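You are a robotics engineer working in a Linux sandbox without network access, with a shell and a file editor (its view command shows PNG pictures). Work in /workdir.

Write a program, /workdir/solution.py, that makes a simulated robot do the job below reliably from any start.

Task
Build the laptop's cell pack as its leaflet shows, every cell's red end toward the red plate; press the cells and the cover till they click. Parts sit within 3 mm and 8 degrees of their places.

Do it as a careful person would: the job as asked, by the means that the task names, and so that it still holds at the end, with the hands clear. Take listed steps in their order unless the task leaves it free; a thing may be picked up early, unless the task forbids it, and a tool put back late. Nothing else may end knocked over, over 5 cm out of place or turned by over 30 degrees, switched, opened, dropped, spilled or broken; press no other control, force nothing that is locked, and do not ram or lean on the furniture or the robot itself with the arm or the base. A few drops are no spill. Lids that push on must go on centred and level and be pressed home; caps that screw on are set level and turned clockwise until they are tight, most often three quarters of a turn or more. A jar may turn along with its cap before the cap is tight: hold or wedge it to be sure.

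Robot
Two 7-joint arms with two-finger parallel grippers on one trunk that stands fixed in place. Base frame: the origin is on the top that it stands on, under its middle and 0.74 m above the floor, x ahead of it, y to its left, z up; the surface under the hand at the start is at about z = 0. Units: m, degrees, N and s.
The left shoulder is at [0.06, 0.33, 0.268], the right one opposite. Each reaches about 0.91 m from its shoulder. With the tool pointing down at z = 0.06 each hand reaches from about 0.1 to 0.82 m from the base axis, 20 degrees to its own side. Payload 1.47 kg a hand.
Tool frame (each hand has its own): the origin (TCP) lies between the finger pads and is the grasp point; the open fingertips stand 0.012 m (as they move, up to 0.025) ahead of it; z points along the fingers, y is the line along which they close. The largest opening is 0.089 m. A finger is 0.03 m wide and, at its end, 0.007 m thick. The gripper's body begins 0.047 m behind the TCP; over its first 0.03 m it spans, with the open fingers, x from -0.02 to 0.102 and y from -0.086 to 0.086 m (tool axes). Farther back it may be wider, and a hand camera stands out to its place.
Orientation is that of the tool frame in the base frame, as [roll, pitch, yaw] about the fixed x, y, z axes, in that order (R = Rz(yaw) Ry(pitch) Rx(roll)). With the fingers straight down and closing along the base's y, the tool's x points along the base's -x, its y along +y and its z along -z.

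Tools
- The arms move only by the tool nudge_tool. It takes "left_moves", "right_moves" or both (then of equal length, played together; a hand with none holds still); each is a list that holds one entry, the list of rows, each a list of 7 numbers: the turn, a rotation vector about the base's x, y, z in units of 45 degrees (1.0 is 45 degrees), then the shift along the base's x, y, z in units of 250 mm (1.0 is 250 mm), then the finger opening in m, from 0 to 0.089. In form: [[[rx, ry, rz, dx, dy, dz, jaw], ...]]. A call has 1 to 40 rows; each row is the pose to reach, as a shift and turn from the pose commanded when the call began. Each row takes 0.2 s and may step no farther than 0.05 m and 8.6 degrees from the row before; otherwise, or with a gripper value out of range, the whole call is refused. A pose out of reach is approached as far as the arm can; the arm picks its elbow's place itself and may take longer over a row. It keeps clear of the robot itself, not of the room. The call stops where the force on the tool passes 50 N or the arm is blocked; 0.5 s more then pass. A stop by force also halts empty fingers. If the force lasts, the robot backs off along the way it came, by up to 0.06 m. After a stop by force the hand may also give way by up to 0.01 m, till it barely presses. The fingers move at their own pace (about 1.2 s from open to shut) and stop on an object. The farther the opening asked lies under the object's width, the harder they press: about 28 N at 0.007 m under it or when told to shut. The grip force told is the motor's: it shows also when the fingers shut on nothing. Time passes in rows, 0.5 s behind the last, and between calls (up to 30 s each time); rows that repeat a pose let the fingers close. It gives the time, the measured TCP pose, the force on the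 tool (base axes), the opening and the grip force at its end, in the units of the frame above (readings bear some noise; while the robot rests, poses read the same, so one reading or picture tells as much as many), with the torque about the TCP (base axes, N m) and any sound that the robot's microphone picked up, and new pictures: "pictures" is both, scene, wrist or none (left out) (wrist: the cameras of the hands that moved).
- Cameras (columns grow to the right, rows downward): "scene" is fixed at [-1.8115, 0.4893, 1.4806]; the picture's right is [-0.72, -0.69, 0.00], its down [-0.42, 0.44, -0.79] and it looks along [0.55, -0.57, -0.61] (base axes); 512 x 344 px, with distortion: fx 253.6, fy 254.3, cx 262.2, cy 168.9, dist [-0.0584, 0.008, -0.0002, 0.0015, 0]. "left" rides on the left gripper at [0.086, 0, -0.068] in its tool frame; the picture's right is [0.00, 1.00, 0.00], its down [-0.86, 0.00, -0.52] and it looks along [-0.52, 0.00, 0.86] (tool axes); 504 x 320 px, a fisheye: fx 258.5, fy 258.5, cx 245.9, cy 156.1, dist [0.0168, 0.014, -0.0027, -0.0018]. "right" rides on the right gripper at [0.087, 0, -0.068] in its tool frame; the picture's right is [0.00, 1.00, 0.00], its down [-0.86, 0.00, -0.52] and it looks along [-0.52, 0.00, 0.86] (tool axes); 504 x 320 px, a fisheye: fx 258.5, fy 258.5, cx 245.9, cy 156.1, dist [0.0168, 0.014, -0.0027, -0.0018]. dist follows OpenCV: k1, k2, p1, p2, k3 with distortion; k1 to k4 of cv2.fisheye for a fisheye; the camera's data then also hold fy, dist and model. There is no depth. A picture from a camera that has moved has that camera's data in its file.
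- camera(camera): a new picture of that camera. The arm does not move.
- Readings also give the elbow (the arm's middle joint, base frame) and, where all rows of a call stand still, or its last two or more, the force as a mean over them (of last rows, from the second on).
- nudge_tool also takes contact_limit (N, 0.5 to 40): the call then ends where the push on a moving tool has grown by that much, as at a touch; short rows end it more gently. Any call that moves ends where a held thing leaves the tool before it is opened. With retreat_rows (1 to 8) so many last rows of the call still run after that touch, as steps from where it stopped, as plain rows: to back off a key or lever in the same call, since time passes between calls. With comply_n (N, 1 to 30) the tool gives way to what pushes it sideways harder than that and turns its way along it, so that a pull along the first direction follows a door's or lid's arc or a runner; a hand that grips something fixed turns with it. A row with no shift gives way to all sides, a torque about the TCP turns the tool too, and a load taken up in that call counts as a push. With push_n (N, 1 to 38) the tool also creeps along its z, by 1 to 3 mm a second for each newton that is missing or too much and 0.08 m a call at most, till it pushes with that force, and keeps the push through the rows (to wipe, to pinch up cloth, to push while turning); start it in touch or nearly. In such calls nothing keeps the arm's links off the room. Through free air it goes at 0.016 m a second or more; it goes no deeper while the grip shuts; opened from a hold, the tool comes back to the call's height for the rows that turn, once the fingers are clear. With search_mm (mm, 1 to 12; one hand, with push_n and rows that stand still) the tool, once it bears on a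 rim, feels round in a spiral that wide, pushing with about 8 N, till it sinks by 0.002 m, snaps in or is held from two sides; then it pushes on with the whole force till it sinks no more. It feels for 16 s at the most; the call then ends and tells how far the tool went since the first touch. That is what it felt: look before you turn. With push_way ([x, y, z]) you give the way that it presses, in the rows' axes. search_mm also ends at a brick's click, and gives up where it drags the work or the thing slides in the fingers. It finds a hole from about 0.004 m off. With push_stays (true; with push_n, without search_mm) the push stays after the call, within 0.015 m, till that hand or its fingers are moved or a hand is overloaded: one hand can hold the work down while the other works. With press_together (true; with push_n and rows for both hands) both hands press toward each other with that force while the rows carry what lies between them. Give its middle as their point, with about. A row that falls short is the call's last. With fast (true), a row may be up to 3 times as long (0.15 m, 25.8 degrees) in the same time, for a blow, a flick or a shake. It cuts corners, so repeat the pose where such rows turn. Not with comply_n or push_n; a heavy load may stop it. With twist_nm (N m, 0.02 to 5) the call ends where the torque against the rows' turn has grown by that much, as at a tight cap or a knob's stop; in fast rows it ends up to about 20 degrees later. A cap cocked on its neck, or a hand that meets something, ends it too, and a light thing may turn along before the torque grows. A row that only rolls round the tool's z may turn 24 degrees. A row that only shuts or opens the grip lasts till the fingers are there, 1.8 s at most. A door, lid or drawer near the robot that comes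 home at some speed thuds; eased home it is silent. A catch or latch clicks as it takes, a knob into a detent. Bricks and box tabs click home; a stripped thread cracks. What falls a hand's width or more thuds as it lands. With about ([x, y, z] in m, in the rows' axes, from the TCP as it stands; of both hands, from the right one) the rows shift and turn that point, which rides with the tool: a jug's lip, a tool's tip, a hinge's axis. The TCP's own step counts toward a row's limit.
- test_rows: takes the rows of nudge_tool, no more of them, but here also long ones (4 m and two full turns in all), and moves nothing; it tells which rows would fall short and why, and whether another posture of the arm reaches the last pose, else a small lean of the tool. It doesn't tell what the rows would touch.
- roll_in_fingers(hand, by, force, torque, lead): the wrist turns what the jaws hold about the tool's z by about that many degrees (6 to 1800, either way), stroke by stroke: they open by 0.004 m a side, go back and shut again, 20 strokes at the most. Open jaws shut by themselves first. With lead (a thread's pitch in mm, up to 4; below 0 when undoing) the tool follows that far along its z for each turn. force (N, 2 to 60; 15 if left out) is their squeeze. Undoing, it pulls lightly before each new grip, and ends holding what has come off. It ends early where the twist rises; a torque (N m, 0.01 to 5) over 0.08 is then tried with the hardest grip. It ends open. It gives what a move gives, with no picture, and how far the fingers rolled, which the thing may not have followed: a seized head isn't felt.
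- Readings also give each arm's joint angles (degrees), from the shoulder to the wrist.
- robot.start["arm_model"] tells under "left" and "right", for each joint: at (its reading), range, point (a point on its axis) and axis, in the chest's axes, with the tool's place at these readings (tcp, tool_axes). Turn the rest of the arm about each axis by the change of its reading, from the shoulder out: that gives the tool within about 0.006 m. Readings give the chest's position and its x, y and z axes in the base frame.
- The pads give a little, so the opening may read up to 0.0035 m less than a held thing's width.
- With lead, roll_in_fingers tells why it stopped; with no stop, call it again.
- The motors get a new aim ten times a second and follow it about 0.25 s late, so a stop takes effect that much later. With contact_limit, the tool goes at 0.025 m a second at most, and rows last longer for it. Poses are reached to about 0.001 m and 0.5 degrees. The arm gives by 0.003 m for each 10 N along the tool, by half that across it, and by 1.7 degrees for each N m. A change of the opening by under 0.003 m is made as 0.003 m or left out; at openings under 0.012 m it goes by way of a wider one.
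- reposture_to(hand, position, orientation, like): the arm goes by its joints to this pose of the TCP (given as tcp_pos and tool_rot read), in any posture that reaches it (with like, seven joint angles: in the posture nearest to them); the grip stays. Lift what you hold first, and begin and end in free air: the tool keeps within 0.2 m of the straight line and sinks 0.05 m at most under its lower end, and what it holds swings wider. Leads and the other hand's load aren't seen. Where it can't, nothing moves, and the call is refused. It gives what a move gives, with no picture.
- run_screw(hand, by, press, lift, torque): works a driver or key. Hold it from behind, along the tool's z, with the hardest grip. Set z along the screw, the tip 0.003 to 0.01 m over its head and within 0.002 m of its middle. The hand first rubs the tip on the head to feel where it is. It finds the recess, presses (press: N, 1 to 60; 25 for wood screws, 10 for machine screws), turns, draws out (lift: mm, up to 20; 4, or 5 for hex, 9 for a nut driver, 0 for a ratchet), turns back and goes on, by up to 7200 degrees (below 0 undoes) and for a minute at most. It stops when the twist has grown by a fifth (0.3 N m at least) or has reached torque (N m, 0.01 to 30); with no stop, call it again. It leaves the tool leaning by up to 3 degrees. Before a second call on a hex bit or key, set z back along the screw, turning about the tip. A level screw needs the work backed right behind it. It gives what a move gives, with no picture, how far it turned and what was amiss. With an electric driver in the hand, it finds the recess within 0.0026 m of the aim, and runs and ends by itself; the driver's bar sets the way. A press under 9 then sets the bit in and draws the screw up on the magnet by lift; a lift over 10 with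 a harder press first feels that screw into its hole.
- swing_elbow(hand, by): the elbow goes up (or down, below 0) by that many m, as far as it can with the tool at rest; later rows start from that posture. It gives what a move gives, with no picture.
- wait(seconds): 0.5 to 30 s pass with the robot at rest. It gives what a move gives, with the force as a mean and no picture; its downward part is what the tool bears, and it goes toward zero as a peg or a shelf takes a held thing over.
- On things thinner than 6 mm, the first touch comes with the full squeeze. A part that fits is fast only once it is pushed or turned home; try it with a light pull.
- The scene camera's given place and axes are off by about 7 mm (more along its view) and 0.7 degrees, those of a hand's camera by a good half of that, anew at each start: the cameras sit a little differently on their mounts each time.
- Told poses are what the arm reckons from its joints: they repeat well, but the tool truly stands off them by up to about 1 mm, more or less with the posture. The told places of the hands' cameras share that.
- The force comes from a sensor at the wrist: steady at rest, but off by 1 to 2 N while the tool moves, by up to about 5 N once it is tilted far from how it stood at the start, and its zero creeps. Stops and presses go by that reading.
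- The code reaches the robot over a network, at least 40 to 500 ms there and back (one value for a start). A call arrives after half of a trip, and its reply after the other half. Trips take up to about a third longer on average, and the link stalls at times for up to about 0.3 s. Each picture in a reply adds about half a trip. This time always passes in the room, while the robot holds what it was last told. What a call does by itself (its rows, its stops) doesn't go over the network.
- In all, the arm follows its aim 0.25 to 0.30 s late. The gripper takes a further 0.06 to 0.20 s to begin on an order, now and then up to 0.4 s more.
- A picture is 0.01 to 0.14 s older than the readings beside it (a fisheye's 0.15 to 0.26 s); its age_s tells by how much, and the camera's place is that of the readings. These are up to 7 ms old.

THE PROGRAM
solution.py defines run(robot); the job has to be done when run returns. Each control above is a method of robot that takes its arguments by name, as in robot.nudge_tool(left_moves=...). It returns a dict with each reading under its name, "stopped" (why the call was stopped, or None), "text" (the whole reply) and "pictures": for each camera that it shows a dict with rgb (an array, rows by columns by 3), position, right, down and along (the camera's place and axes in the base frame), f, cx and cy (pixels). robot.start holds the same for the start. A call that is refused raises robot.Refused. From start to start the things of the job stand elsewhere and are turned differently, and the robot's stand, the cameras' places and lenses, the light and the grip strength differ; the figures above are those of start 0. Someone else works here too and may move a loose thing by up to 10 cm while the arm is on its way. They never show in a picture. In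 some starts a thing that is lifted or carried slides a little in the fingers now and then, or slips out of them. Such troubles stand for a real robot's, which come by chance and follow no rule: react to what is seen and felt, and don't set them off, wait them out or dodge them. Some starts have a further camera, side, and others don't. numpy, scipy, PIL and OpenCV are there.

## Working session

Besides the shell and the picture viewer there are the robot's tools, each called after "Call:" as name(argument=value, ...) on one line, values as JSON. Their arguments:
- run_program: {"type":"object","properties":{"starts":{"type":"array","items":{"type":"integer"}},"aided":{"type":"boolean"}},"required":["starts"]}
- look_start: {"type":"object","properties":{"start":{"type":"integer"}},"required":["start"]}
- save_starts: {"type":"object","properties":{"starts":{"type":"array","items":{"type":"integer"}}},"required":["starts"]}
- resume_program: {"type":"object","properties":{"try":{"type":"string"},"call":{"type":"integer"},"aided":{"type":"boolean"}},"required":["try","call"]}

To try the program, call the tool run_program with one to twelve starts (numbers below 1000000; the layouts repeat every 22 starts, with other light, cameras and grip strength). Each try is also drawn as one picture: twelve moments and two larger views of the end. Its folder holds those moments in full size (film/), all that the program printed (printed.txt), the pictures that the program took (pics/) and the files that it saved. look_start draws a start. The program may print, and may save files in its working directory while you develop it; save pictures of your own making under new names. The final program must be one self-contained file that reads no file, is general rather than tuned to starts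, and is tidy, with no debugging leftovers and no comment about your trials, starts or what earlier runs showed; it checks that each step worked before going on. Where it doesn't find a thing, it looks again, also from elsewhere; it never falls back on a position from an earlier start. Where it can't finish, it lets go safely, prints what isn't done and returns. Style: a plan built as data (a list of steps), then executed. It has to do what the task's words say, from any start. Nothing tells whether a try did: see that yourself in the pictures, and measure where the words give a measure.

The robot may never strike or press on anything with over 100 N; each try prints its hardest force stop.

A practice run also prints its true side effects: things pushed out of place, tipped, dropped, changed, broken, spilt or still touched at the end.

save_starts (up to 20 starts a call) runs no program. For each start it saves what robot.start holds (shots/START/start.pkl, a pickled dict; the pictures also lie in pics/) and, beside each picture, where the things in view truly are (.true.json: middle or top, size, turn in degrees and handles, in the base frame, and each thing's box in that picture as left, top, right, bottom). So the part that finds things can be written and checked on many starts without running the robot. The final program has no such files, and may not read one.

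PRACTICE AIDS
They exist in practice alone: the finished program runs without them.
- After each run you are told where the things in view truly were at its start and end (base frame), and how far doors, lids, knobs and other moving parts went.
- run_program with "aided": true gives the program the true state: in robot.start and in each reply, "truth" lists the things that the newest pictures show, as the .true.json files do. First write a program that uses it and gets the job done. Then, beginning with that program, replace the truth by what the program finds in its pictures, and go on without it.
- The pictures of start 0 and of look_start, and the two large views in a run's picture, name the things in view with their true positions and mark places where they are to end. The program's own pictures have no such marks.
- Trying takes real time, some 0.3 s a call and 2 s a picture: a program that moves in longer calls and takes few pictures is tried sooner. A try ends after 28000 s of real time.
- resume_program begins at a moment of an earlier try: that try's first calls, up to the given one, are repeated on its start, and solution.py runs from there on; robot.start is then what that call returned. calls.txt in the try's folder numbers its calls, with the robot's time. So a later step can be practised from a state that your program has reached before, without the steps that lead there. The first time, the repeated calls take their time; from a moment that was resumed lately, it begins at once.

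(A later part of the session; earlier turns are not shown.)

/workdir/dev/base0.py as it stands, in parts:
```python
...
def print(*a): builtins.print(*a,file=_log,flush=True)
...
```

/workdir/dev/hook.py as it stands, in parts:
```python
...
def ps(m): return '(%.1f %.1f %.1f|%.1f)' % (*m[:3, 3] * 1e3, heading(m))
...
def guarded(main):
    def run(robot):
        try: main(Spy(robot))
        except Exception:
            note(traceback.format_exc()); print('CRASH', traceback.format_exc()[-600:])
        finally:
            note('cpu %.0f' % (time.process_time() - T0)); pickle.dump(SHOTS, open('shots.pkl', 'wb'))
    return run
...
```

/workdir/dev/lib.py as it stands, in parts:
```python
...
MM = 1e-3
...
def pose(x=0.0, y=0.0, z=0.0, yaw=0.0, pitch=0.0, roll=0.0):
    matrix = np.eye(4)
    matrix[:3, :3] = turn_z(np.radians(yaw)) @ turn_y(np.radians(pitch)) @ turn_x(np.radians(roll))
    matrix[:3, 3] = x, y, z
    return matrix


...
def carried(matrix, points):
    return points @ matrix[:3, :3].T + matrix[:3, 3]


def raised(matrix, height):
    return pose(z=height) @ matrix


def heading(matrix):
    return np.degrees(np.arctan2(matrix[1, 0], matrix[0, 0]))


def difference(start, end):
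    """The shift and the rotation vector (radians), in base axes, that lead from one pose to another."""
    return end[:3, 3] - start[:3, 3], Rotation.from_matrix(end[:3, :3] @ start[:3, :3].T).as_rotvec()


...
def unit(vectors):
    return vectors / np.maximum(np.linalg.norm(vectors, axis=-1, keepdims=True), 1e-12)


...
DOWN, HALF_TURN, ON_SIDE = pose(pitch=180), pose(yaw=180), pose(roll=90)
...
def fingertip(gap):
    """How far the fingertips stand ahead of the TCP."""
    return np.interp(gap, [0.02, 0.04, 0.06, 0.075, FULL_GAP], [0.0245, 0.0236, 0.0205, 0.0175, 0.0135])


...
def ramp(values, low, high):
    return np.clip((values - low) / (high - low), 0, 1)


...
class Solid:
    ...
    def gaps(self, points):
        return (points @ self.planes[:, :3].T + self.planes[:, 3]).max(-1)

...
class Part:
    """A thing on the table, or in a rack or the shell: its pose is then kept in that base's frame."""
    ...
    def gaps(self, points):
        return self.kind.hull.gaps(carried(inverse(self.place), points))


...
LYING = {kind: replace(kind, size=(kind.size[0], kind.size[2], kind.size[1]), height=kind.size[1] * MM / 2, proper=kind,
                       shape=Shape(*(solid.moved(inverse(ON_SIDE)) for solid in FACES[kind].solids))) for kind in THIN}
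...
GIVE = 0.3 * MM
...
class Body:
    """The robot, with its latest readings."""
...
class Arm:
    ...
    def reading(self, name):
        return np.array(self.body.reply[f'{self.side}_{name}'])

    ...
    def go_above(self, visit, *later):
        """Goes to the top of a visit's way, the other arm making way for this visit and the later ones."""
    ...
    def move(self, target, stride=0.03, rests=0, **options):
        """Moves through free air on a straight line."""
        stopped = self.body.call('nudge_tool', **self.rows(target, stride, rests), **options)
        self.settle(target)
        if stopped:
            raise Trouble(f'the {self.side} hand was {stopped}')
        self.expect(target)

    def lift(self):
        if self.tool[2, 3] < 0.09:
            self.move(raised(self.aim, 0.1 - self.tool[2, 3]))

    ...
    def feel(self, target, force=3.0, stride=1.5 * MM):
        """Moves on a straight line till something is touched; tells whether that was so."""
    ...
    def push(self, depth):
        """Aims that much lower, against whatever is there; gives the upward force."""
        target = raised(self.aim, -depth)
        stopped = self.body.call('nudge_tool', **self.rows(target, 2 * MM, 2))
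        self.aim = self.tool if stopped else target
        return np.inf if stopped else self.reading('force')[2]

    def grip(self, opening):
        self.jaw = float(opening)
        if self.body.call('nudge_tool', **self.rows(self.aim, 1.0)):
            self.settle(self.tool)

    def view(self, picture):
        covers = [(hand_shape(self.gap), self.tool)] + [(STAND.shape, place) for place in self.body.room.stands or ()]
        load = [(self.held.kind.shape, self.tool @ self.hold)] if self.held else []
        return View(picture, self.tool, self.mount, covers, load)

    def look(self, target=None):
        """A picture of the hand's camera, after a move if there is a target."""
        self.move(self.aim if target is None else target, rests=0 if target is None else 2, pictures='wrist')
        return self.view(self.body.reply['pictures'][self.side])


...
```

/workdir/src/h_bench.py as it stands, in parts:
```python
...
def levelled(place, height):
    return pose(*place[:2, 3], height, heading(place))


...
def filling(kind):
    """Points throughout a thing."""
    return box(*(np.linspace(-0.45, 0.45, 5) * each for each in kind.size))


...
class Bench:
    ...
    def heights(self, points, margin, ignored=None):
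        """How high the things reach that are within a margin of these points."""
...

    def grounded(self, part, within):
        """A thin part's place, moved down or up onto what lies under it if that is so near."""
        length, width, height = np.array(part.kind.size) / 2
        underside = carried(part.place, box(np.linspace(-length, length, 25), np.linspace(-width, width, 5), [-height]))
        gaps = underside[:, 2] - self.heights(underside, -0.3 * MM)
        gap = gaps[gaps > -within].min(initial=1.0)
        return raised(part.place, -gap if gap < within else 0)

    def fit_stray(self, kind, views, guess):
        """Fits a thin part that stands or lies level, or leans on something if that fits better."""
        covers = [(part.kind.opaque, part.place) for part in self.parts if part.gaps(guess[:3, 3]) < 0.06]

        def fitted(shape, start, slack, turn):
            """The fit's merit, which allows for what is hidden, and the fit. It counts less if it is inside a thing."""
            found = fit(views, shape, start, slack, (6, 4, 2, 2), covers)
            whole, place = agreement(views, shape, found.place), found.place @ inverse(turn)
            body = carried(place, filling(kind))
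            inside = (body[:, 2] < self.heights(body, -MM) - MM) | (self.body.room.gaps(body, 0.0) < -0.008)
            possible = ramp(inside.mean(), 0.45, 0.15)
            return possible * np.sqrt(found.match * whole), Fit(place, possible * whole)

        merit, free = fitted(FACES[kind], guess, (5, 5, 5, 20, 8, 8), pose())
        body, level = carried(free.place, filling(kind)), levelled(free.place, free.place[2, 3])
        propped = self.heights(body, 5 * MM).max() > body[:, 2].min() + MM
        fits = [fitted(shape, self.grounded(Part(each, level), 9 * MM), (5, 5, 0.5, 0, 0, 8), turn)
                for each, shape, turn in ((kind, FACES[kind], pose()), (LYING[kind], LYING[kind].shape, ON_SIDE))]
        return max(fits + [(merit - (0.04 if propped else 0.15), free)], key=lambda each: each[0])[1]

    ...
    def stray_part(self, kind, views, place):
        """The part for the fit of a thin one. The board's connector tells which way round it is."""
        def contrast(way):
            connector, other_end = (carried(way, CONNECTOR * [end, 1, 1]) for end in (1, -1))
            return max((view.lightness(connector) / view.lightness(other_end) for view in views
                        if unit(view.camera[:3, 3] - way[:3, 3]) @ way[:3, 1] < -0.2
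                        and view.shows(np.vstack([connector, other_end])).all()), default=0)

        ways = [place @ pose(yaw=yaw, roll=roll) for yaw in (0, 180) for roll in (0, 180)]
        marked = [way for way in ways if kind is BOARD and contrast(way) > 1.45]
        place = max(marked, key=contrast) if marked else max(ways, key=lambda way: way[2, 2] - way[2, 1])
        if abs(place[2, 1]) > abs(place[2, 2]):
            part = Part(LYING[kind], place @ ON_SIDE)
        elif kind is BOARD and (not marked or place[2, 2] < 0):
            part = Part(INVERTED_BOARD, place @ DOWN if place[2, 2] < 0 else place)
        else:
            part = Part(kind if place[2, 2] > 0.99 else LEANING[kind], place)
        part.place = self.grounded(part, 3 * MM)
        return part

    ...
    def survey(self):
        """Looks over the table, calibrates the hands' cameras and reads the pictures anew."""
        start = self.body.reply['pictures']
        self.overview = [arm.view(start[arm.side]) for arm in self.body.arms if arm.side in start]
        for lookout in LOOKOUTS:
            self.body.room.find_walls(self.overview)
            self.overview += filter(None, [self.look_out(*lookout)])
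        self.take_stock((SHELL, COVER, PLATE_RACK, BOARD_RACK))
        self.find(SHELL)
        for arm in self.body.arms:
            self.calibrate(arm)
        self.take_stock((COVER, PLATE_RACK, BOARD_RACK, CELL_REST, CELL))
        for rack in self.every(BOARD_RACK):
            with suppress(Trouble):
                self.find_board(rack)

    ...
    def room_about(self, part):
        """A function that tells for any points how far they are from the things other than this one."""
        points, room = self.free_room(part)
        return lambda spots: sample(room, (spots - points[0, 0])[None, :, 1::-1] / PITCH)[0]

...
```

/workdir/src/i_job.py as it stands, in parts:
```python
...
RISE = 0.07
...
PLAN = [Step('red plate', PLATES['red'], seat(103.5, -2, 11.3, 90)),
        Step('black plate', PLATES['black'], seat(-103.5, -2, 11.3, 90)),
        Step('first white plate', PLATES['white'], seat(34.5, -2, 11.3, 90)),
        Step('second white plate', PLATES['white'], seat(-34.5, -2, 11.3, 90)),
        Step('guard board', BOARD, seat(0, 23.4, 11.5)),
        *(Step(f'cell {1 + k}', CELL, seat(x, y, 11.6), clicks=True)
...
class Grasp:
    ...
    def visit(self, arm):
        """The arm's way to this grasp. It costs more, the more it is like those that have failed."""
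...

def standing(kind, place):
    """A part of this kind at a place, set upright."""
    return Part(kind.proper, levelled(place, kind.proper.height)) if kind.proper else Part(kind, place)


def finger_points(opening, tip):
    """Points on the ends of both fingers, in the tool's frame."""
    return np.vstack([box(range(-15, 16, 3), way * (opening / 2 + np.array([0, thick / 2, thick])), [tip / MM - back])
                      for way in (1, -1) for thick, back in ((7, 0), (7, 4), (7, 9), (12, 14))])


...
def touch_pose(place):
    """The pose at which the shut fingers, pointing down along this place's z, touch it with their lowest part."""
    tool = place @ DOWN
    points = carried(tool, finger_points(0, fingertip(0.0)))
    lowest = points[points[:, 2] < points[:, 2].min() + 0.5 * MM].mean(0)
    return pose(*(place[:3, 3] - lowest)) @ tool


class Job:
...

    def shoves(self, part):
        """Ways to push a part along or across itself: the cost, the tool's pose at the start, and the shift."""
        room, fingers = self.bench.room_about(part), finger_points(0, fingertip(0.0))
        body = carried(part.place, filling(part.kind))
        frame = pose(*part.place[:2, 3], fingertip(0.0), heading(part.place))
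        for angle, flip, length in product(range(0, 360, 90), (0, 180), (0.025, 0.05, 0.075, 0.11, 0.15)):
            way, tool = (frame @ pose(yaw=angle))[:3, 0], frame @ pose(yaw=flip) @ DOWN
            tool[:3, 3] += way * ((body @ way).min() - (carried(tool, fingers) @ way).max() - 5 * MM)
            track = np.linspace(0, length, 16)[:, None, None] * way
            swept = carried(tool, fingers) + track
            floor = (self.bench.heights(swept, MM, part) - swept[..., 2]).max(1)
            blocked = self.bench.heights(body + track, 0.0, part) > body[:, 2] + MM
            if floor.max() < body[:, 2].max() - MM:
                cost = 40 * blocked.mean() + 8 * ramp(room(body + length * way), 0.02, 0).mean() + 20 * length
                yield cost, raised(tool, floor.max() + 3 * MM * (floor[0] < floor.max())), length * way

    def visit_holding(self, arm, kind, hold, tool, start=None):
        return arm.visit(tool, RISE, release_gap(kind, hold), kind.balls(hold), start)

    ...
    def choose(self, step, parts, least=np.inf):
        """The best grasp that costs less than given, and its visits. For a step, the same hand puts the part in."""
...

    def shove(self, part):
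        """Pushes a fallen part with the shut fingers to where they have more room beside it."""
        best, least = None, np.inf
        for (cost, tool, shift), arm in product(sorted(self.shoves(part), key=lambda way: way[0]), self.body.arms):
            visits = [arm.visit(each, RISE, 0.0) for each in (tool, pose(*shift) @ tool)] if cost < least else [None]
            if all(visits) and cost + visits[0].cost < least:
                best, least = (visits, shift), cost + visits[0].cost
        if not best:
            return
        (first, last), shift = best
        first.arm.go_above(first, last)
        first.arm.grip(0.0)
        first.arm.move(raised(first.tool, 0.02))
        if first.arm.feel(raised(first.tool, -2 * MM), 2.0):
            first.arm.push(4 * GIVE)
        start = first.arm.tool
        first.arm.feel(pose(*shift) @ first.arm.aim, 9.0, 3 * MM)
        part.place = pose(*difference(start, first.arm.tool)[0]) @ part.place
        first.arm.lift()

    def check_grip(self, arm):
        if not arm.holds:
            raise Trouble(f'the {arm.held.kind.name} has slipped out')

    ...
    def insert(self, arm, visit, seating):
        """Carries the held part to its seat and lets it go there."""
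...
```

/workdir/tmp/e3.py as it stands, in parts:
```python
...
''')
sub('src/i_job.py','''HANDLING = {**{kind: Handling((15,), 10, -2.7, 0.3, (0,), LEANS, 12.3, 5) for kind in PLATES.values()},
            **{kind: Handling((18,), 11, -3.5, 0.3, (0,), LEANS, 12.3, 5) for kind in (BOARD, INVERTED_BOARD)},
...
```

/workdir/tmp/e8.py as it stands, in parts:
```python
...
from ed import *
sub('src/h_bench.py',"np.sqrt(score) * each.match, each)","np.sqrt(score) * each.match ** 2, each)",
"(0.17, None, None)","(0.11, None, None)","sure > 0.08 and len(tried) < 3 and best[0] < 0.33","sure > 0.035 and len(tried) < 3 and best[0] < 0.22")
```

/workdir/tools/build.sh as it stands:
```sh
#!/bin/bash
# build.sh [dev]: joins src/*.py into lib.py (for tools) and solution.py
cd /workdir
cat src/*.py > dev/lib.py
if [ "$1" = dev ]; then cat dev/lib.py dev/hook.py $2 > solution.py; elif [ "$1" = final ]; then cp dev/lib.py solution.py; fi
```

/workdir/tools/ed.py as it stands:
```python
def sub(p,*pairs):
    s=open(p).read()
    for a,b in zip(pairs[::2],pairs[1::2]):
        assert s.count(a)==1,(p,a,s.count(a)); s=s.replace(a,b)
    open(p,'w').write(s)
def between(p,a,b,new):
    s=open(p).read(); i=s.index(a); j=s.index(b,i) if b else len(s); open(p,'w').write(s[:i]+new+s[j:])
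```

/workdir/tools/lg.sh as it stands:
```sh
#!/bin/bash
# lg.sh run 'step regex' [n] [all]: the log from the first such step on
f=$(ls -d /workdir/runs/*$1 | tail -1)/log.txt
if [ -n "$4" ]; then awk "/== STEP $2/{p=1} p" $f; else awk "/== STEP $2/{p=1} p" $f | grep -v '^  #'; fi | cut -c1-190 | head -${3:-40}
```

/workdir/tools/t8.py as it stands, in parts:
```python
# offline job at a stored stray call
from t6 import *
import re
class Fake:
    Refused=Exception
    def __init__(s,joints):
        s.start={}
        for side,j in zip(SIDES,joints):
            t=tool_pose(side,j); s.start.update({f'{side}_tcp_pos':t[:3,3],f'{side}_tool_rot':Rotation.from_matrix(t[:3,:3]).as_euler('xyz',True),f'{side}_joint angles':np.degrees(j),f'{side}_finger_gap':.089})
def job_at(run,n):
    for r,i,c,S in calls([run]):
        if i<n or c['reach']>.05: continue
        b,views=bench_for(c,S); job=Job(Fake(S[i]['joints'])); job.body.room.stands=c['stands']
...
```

View /workdir/tmp/m.png

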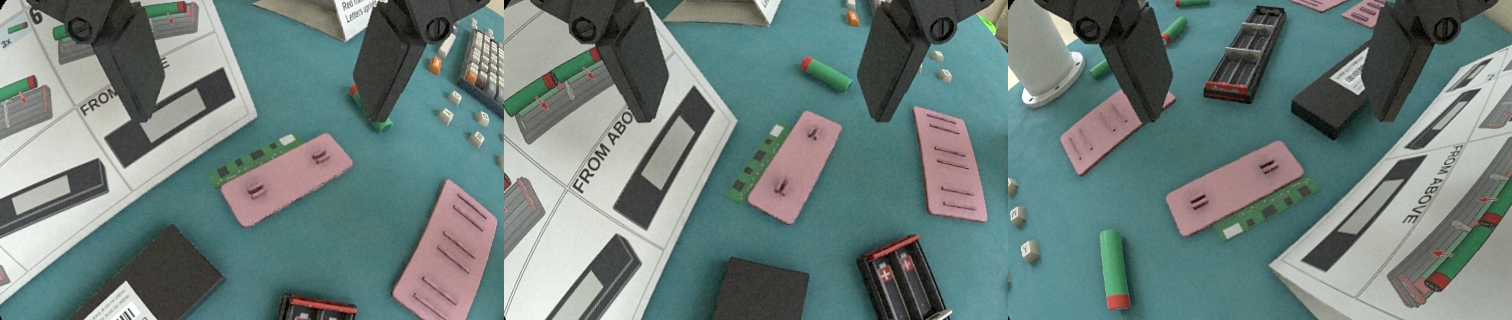

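```bash
cd /workdir && cat > tmp/e9.py <<'E'
import sys; sys.path.insert(0,'tools')
from ed import *
between('src/i_job.py','    def shoves(self','    def visit_holding','''    def shifts(self, part):
        """Shifts that give a fallen part more room, with their costs; the best first."""
        room, body, found = self.bench.room_about(part), carried(part.place, filling(part.kind)), []
        for angle, length in product(range(0, 360, 45), (0.02, 0.045, 0.075, 0.11, 0.15)):
            shift = length * pose(yaw=heading(part.place) + angle)[:3, 0]
            blocked = self.bench.heights(body + np.linspace(0, shift, 16)[:, None], 0.0, part) > body[:, 2] + MM
            found.append((40 * blocked.mean() + 8 * ramp(room(body + shift), 0.02, 0).mean() + 20 * length, shift))
        return sorted(found, key=lambda each: each[0])

    def contacts(self, part, shift):
        """Poses from which the shut fingers can give a part a shift, with their costs: pressed on it if it lies on the
        table, else behind it."""
        fingers, track = finger_points(0, fingertip(0.0)), np.linspace(0, shift, 16)[:, None]
        body, way = carried(part.place, filling(part.kind)), unit(shift)
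        if on_table(part):
            for along, aside, yaw in product((0, 0.25, -0.25), (0, 5, -5), range(0, 360, 90)):
                top = part.place @ pose(along * part.kind.size[0] * MM, aside * MM, part.kind.height)
                tool = touch_pose(levelled(top, top[2, 3]) @ pose(yaw=yaw))
                swept = carried(tool, fingers) + track
                if (self.bench.heights(swept, 1.5 * MM, part) < swept[..., 2]).all():
                    yield 4 * abs(along) + abs(aside) / 10 + (yaw % 180 > 0), tool
        elif abs(way @ part.place[:3, :2]).min() < 0.3:
            for yaw in (0, 180):
                tool = touch_pose(levelled(part.place, 0.0) @ pose(yaw=yaw))
                tool[:3, 3] += way * ((body @ way).min() - (carried(tool, fingers) @ way).max() - 5 * MM)
                swept = carried(tool, fingers) + track
                floor = (self.bench.heights(swept, MM, part) - swept[..., 2]).max(1)
                if floor.max() < body[:, 2].max() - MM:
                    yield 0.0, raised(tool, floor.max() + 3 * MM * (floor[0] < floor.max()))

    def choose_shove(self, part):
        """The visits at both ends of the best way to shift a part, if possible to where it can be taken."""
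        best, least, place = None, np.inf, part.place
        for cost, shift in self.shifts(part):
            ways = (([arm.visit(each, RISE, 0.0) for each in (tool, pose(*shift) @ tool)], cost + extra)
                    for extra, tool in sorted(self.contacts(part, shift), key=lambda each: each[0])
                    for arm in self.body.arms if cost + extra < least)
            visits, cost = next((way for way in ways if all(way[0])), (None, np.inf))
            if visits:
                part.place = pose(*shift) @ place
                cost += 0 if self.choose(None, [part], 8) else 5
                part.place = place
            if cost < least:
                best, least = visits, cost
        return best

''')
between('src/i_job.py','    def shove(self','    def check_grip','''    def shove(self, part):
        """Moves a fallen part with the shut fingers to where they have more room beside it."""
        visits = self.choose_shove(part)
        if not visits:
            return
        first, last = visits
        arm = first.arm
        arm.go_above(first, last)
        arm.grip(0.0)
        arm.move(raised(first.tool, 0.02))
        if arm.feel(raised(first.tool, -3 * MM), 2.0):
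            arm.push((6 if on_table(part) else 2) * GIVE)
        start = arm.tool
        arm.feel(pose(*difference(first.tool, last.tool)[0]) @ arm.aim, 18.0, 4 * MM)
        part.place = pose(*difference(start, arm.tool)[0]) @ part.place
        arm.lift()

''')
sub('src/i_job.py','''def standing(kind''','''def on_table(part):
    """Whether a thin part has fallen over and touches the table."""
    return part.kind in LYING.values() and carried(part.place, filling(part.kind))[:, 2].min() < 3 * MM


def standing(kind''')
sub('src/h_bench.py','''    def grounded(self, part, within):
        """A thin part's place, moved down or up onto what lies under it if that is so near."""''','''    def grounded(self, part, down, up):
        """A thin part's place, moved onto what lies under it if that is no farther down or up than given."""''',
'''        gap = gaps[gaps > -within].min(initial=1.0)
        return raised(part.place, -gap if gap < within else 0)''','''        gap = gaps[gaps > -up].min(initial=1.0)
        return raised(part.place, -gap if gap < down else 0)''',
"Part(each, level), 9 * MM)","Part(each, level), 9 * MM, 9 * MM)","self.grounded(part, 3 * MM)","self.grounded(part, 3 * MM, 1.2 * MM)")
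E
python3 tmp/e9.py && tools/build.sh && cat > /tmp/q.py <<'E'
import sys; sys.path.insert(0,'/workdir/tools')
from t8 import *
for run,n in (('038_start7',205),('038_start7',252),('037_start18',154),('037_start19',61)):
    job,p,views=job_at(run,n); t0=time.time()
    v=job.choose_shove(p); print(v and (v[0].arm.side,ps(v[0].tool),ps(v[1].tool)),time.time()-t0)
E
cd tools && python3 /tmp/q.py; cd ..; cat > dev/exp14.py <<'E'
# the board's step alone
_run = run
def main(robot):
    PLAN[:] = PLAN[4:5]
    _run(robot)
run = guarded(main)
E
tools/build.sh dev dev/exp14.py; sed -n '690,700p' runs/038_start7/calls.txt | cut -c1-100
```

```text
205 (462.3 -246.4 1.0|-108.6)
('right', '(454.6 -269.1 26.5|-108.6)', '(521.2 -403.6 26.5|-108.6)') 10.196650981903076
252 (493.3 -176.4 1.0|70.7)
('left', '(488.6 -174.8 26.5|160.7)', '(482.0 -193.6 26.5|160.7)') 16.96922016143799
154 (312.6 325.5 1.0|-91.2)
('left', '(307.6 325.6 26.5|88.8)', '(310.7 475.6 26.5|88.8)') 17.528887271881104
61 (272.8 -18.7 8.5|-178.3)
('left', '(273.5 -40.4 35.9|1.7)', '(272.8 -20.4 35.9|1.7)') 2.3287465572357178
690 1560.5 s reposture_to
691 1564.8 s reposture_to
692 1565.8 s nudge_tool
693 1568.4 s nudge_tool
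694 1576.8 s reposture_to
695 1579.0 s nudge_tool
696 1580.2 s nudge_tool
697 1584.1 s nudge_tool
698 1585.5 s nudge_tool
699 1588.1 s nudge_tool
700 1589.5 s nudge_tool
```

```bash
cd /workdir && cat > tmp/e10.py <<'E'
import sys; sys.path.insert(0,'tools')
from ed import *
sub('src/i_job.py','''            blocked = self.bench.heights(body + np.linspace(0, shift, 16)[:, None], 0.0, part) > body[:, 2] + MM
''','''            swept = (body + np.linspace(0, shift, 16)[:, None]).reshape(-1, 3)
            blocked = self.bench.heights(swept, 0.0, part) > swept[:, 2] + MM
            blocked |= (room(swept) < MM) & (self.bench.heights(swept, 0.012) == 0)
''')
E
python3 tmp/e10.py && tools/build.sh dev dev/exp14.py
```

```text
(no output)
```

Call:
resume_program(try="038_start7", call=693, aided=true)

```text
start 7: the program ran to its end; ended at 1555 s after 0 calls; force stops 1, the hardest at 50 N; side effects: none; picture: runs/039_start7/film.png
truly, at the start (base frame, m): lower battery shell middle [0.292, -0.088, 0.006], turned -62.0 degrees; black contact plate middle [0.353, 0.15, 0.014], turned -87.0 degrees; white contact plate middle [0.348, 0.23, 0.014], turned -87.0 degrees; white contact plate middle [0.355, 0.11, 0.014], turned -87.0 degrees; red contact plate middle [0.35, 0.19, 0.014], turned -87.0 degrees; green guard board middle [0.42, -0.252, 0.014], turned -102.0 degrees; green lithium cell middle [0.149, 0.232, 0.009], turned -88.0 degrees; green lithium cell middle [0.438, 0.219, 0.009], turned 99.0 degrees; green lithium cell middle [0.091, -0.045, 0.009], turned -140.0 degrees; green lithium cell middle [0.163, -0.135, 0.009], turned -64.0 degrees; green lithium cell middle [0.411, -0.378, 0.009], turned -29.0 degrees; green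 lithium cell middle [0.148, -0.244, 0.009], turned 94.0 degrees; battery cover middle [0.437, -0.041, 0.01], turned 89.0 degrees; pink board rack middle [0.42, -0.252, 0.006], turned -102.0 degrees; battery leaflet middle [0.618, -0.088, 0.133], turned -97.0 degrees; pink plate rack middle [0.351, 0.17, 0.006], turned -87.0 degrees
truly, at the end (base frame, m): lower battery shell middle [0.292, -0.088, 0.006], turned -62.0 degrees; black contact plate middle [0.245, 0.004, 0.011], turned -61.0 degrees; white contact plate middle [0.348, 0.175, 0.007], turned 1.0 degrees; white contact plate middle [0.349, 0.061, 0.002], turned 68.0 degrees; red contact plate middle [0.34, -0.18, 0.011], turned -62.0 degrees; green guard board middle [0.457, -0.253, 0.001], turned -102.0 degrees; green lithium cell middle [0.149, 0.232, 0.009], turned -88.0 degrees; green lithium cell middle [0.438, 0.219, 0.009], turned 99.0 degrees; green lithium cell middle [0.091, -0.045, 0.009], turned -140.0 degrees; green lithium cell middle [0.163, -0.135, 0.009], turned -64.0 degrees; green lithium cell middle [0.411, -0.378, 0.009], turned -29.0 degrees; green lithium cell middle [0.148, -0.244, 0.009], turned 94.0 degrees; battery cover middle [0.437, -0.041, 0.01], turned 89.0 degrees; pink board rack middle [0.422, -0.253, 0.006], turned -101.0 degrees; pink cell rest middle [0.258, -0.29, 0.004], turned -90.0 degrees; battery leaflet middle [0.618, -0.088, 0.133], turned -97.0 degrees
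Not done: guard board
CRASH  in prepare
    self.bench.survey()
    ~~~~~~~~~~~~~~~~~^^
  File "solution.py", line 1543, in survey
    self.body.room.find_walls(self.overview)
    ~~~~~~~~~~~~~~~~~~~~~~~~~^^^^^^^^^^^^^^^
  File "solution.py", line 862, in find_walls
    points, maps, _ = overhead(views, 0.0, 2.2)
                      ~~~~~~~~^^^^^^^^^^^^^^^^^
  File "solution.py", line 700, in overhead
    low, high = (eyes[:, :2] - steepest * eyes[:, 2:]).min(0), (eyes[:, :2] + steepest * eyes[:, 2:]).max(0)
                 ~~~~^^^^^^^
IndexError: too many indices for array: array is 1-dimensional, but 2 were indexed
```

```bash
cd /workdir && cat > tmp/e11.py <<'E'
import sys; sys.path.insert(0,'tools')
from ed import *
sub('src/h_bench.py','''        start = self.body.reply['pictures']
        self.overview = [arm.view(start[arm.side]) for arm in self.body.arms if arm.side in start]
''','''        start = self.body.reply['pictures']
        self.overview = [arm.view(start[arm.side]) if arm.side in start else arm.look() for arm in self.body.arms]
''')
E
python3 tmp/e11.py && tools/build.sh dev dev/exp14.py
```

```text
(no output)
```

Call:
resume_program(try="038_start7", call=693, aided=true)

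```text
start 7: the program ran to its end; ended at 3241 s after 673 calls; force stops 0; side effects: none; picture: runs/040_start7/film.png
truly, at the start (base frame, m): lower battery shell middle [0.292, -0.088, 0.006], turned -62.0 degrees; black contact plate middle [0.353, 0.15, 0.014], turned -87.0 degrees; white contact plate middle [0.348, 0.23, 0.014], turned -87.0 degrees; white contact plate middle [0.355, 0.11, 0.014], turned -87.0 degrees; red contact plate middle [0.35, 0.19, 0.014], turned -87.0 degrees; green guard board middle [0.42, -0.252, 0.014], turned -102.0 degrees; green lithium cell middle [0.149, 0.232, 0.009], turned -88.0 degrees; green lithium cell middle [0.438, 0.219, 0.009], turned 99.0 degrees; green lithium cell middle [0.091, -0.045, 0.009], turned -140.0 degrees; green lithium cell middle [0.163, -0.135, 0.009], turned -64.0 degrees; green lithium cell middle [0.411, -0.378, 0.009], turned -29.0 degrees; green lithium cell middle [0.148, -0.244, 0.009], turned 94.0 degrees; battery cover middle [0.437, -0.041, 0.01], turned 89.0 degrees; pink board rack middle [0.42, -0.252, 0.006], turned -102.0 degrees; battery leaflet middle [0.618, -0.088, 0.133], turned -97.0 degrees; pink plate rack middle [0.351, 0.17, 0.006], turned -87.0 degrees
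truly, at the end (base frame, m): lower battery shell middle [0.292, -0.088, 0.006], turned -62.0 degrees; black contact plate middle [0.245, 0.004, 0.011], turned -61.0 degrees; white contact plate middle [0.348, 0.175, 0.007], turned 1.0 degrees; white contact plate middle [0.349, 0.061, 0.002], turned 68.0 degrees; red contact plate middle [0.34, -0.18, 0.011], turned -62.0 degrees; green guard board middle [0.454, -0.252, 0.001], turned -101.0 degrees; green lithium cell middle [0.149, 0.232, 0.009], turned -88.0 degrees; green lithium cell middle [0.438, 0.219, 0.009], turned 99.0 degrees; green lithium cell middle [0.091, -0.045, 0.009], turned -140.0 degrees; green lithium cell middle [0.163, -0.135, 0.009], turned -64.0 degrees; green lithium cell middle [0.411, -0.378, 0.009], turned -29.0 degrees; green lithium cell middle [0.148, -0.244, 0.009], turned 94.0 degrees; battery cover middle [0.437, -0.041, 0.01], turned 89.0 degrees; letter d keycap middle [0.271, -0.506, 0.006], turned -70.0 degrees; letter c keycap middle [0.322, -0.506, 0.006], turned -96.0 degrees; enter keycap middle [0.369, -0.563, 0.006], turned -84.0 degrees
guard board: the guard board could not be taken where it was
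guard board: the guard board could not be taken where it was
guard board: the guard board could not be taken where it was
guard board: the guard board could not be taken where it was
guard board: the guard board could not be taken where it was
guard board: the guard board could not be taken where it was
guard board: the guard board could not be taken where it was
guard board: the guard board could not be taken where it was
guard board: the guard board could not be taken where it was
guard board: the guard board could not be taken where it was
guard board: the guard board could not be taken where it was
guard board: the guard board could not be taken where it was
guard board: the guard board could not be taken where it was
guard board: the guard board could not be taken where it was
guard board: the guard board could not be taken where it was
guard board: the guard board could not be taken where it was
guard board: the guard board could not be taken where it was
guard board: the guard board could not be taken where it was
guard board: the guard board could not be taken where it was
guard board: the guard board could not be taken where it was
guard board: the guard board could not be taken where it was
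guard board: the guard board could not be taken where it was
guard board: the guard board could not be taken where it was
guard board: the guard board could not be taken where it was
guard board: the guard board could not be taken where it was
guard board: the guard board could not be taken where it was
guard board: the guard board could not be taken where it was
guard board: the guard board could not be taken where it was
guard board: the guard board could not be taken where it was
guard board: the guard board could not be taken where it was
Not done: guard board
```

```bash
cd /workdir; tools/lg.sh 040_start7 guard 400 | grep -v 'strays\|track\|== STEP\| recover' | cut -c1-150 | head -30; grep -A8 '^ shove' runs/040_start7/log.txt | grep 'nud' | cut -c1-150 | head
```

```text
   racked []
!! TROUBLE in travel : the right arm does not get to its posture
!! TROUBLE in travel : the right arm does not get to its posture
!! TROUBLE in travel : the right arm does not get to its posture
!! stray guard board lying (457.2 -253.2 1.0|-101.8) t0 raw z1.7 ERR[ 0.17 -0.17  0.  ] tilt90
 shove
!! stray guard board lying (454.0 -252.9 1.0|-101.5) t0 raw z2.1 ERR[0.01 0.13 0.  ] tilt90
!! TROUBLE in fetch : the guard board could not be taken where it was
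 shove
!! stray guard board lying (453.9 -253.0 1.0|-101.2) t0 raw z2.4 ERR[-0.1  -0.01  0.  ] tilt90
!! TROUBLE in fetch : the guard board could not be taken where it was
 shove
!! stray guard board lying (453.8 -253.1 1.0|-101.2) t0 raw z2.1 ERR[-0.15 -0.11  0.  ] tilt90
!! TROUBLE in fetch : the guard board could not be taken where it was
 shove
!! stray guard board lying (453.8 -253.0 1.0|-101.0) t0 raw z2.4 ERR[-0.23  0.05  0.  ] tilt90
!! TROUBLE in fetch : the guard board could not be taken where it was
 shove
!! stray guard board lying (454.0 -253.0 1.0|-101.2) t0 raw z2.3 ERR[-0.01  0.01  0.  ] tilt90
!! TROUBLE in fetch : the guard board could not be taken where it was
 shove
!! stray guard board lying (454.0 -252.9 1.0|-101.1) t0 raw z2.3 ERR[0.01 0.15 0.  ] tilt90
!! TROUBLE in fetch : the guard board could not be taken where it was
 shove
!! stray guard board lying (454.1 -252.8 1.0|-101.1) t0 raw z2.4 ERR[0.14 0.17 0.  ] tilt90
!! TROUBLE in fetch : the guard board could not be taken where it was
 shove
!! stray guard board lying (453.8 -252.7 1.0|-101.0) t0 raw z2.4 ERR[-0.17  0.27  0.  ] tilt90
!! TROUBLE in fetch : the guard board could not be taken where it was
 shove
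  #102 t1792 nud r d[0. 0. 0.] r0.0 n1 -> [ 457.3 -253.4   96.5] g0.0 F[ 0.3 -0.4  1. ]  
  #103 t1793 nud r d[  0.   0. -50.] r0.1 n2 -> [ 457.7 -253.5   46.6] g0.0 F[ 0.2 -0.1  0.9]  
  #104 t1797 nud r d[  0.   0. -23.] r0.0 n16 lim2 -> [ 457.8 -253.2   26.7] g0.0 F[-0.1 -0.7  1.3]  STOP stopped in row 16 (right hand): the force on
  #105 t1799 nud r d[ 0.   0.  -1.8] r0.0 n3 -> [ 457.7 -253.2   26.6] g0.0 F[ 0.2 -1.2  4.6]  
  #106 t1801 nud r d[ 10.97 -16.73   0.  ] r0.0 n6 lim18 -> [ 468.3 -269.4   24.8] g0.0 F[ 0.2 -0.2  0.8]  
  #107 t1802 nud r d[ 0.   0.  75.2] r0.0 n3 -> [ 467.7 -269.5  100.8] g0.0 F[0.3 0.1 1. ]  
  #121 t1842 nud r d[0. 0. 0.] r0.0 n1 -> [ 459.2 -254.1   96.6] g0.0 F[ 0.4 -0.1  0.9]  
  #122 t1843 nud r d[  0.   0. -50.] r0.0 n2 -> [ 459.2 -253.2   46.9] g0.0 F[ 0.5 -0.3  0.8]  
  #123 t1847 nud r d[  0.   0. -23.] r0.0 n16 lim2 -> [ 458.8 -253.2   26.9] g0.0 F[ 0.1 -0.3  1.5]  STOP stopped in row 16 (right hand): the force on
  #124 t1849 nud r d[ 0.   0.  -1.8] r0.0 n3 -> [ 458.9 -253.3   26.8] g0.0 F[-1.6  0.9  6. ]  
```

```bash
cd /workdir && cat > dev/exp15.py <<'E'
def main(robot):
    body = Body(robot); body.room.stands = []; arm = body.arms[1]
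    arm.lift()
    def board():
        t = [t for t in arm.look().truth if 'guard' in t['name']][0]
        return np.array(t['centre']), t['yaw']
    c, yaw = np.array([.457, -.253, .001]), -102
    v = arm.visit(pose(*c[:2], .03, yaw) @ DOWN, .07, 0.0); arm.go_above(v)
    for name, gap, roll, pitch, force in (('shut 18N', 0, 0, 0, 18), ('pitch20', 0, 0, 20, 8), ('open roll15', .03, 15, 0, 8), ('open roll-15', .03, -15, 0, 8), ('shut roll20', 0, 20, 0, 8)):
        arm.grip(.05); arm.move(pose(*c[:2], .09, yaw) @ DOWN); c, _ = board()
        tool = pose(*c[:2], 0.002, yaw, pitch, roll) @ DOWN
        pts = carried(tool, finger_points(gap / MM, fingertip(gap))); low = pts[pts[:, 2] < pts[:, 2].min() + .0005].mean(0)
        tool = pose(*(np.r_[c[:2], .002] - low)) @ tool
        arm.grip(gap); arm.move(raised(tool, .015)); arm.feel(raised(tool, -.004), 2.0); f = arm.push(force * GIVE)
        d = pose(yaw=yaw)[:3, 0] * .015
        arm.feel(pose(*d) @ arm.aim, 35.0, 3 * MM); F = arm.reading('force'); arm.lift(); arm.grip(.05); arm.move(pose(*c[:2], .09, yaw) @ DOWN)
        c2, _ = board(); print(name, 'press %.1f' % f, F, 'moved', (c2 - c) * 1e3)
run = guarded(main)
E
tools/build.sh dev dev/exp15.py
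```

```text
(no output)
```

Call:
resume_program(try="038_start7", call=693, aided=true)

```text
start 7: the program ran to its end; ended at 1572 s after 9 calls; force stops 0; side effects: pack guard is still touched; picture: runs/041_start7/film.png
truly, at the start (base frame, m): lower battery shell middle [0.292, -0.088, 0.006], turned -62.0 degrees; black contact plate middle [0.353, 0.15, 0.014], turned -87.0 degrees; white contact plate middle [0.348, 0.23, 0.014], turned -87.0 degrees; white contact plate middle [0.355, 0.11, 0.014], turned -87.0 degrees; red contact plate middle [0.35, 0.19, 0.014], turned -87.0 degrees; green guard board middle [0.42, -0.252, 0.014], turned -102.0 degrees; green lithium cell middle [0.149, 0.232, 0.009], turned -88.0 degrees; green lithium cell middle [0.438, 0.219, 0.009], turned 99.0 degrees; green lithium cell middle [0.091, -0.045, 0.009], turned -140.0 degrees; green lithium cell middle [0.163, -0.135, 0.009], turned -64.0 degrees; green lithium cell middle [0.411, -0.378, 0.009], turned -29.0 degrees; green lithium cell middle [0.148, -0.244, 0.009], turned 94.0 degrees; battery cover middle [0.437, -0.041, 0.01], turned 89.0 degrees; pink board rack middle [0.42, -0.252, 0.006], turned -102.0 degrees; battery leaflet middle [0.618, -0.088, 0.133], turned -97.0 degrees; pink plate rack middle [0.351, 0.17, 0.006], turned -87.0 degrees
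truly, at the end (base frame, m): lower battery shell middle [0.292, -0.088, 0.006], turned -62.0 degrees; white contact plate middle [0.348, 0.175, 0.007], turned 1.0 degrees; white contact plate middle [0.349, 0.061, 0.002], turned 68.0 degrees; red contact plate middle [0.34, -0.18, 0.011], turned -62.0 degrees; green guard board middle [0.457, -0.254, 0.001], turned -102.0 degrees; green lithium cell middle [0.149, 0.232, 0.009], turned -88.0 degrees; green lithium cell middle [0.438, 0.219, 0.009], turned 99.0 degrees; green lithium cell middle [0.091, -0.045, 0.009], turned -140.0 degrees; green lithium cell middle [0.163, -0.135, 0.009], turned -64.0 degrees; green lithium cell middle [0.411, -0.378, 0.009], turned -29.0 degrees; green lithium cell middle [0.148, -0.244, 0.009], turned 94.0 degrees; battery cover middle [0.437, -0.041, 0.01], turned 89.0 degrees; pink board rack middle [0.422, -0.253, 0.006], turned -101.0 degrees; pink cell rest middle [0.258, -0.29, 0.004], turned -90.0 degrees; letter y keycap middle [0.326, -0.452, 0.006], turned 80.0 degrees; battery leaflet middle [0.618, -0.088, 0.133], turned -97.0 degrees
CRASH (Spy(robot))
         ~~~~^^^^^^^^^^^^
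  File "solution.py", line 2441, in main
    arm.feel(pose(*d) @ arm.aim, 35.0, 3 * MM); F = arm.reading('force'); arm.lift(); arm.grip(.05); arm.move(pose(*c[:2], .09, yaw) @ DOWN)
    ~~~~~~~~^^^^^^^^^^^^^^^^^^^^^^^^^^^^^^^^^^
  File "solution.py", line 2377, in g
    try: r = f(self, *a, **k)
             ~^^^^^^^^^^^^^^^
  File "solution.py", line 1152, in feel
    self.expect(target)
    ~~~~~~~~~~~^^^^^^^^
  File "solution.py", line 1143, in expect
    raise Trouble(f'the {self.side} hand falls short')
<run_path>.Trouble: the right hand falls short
```

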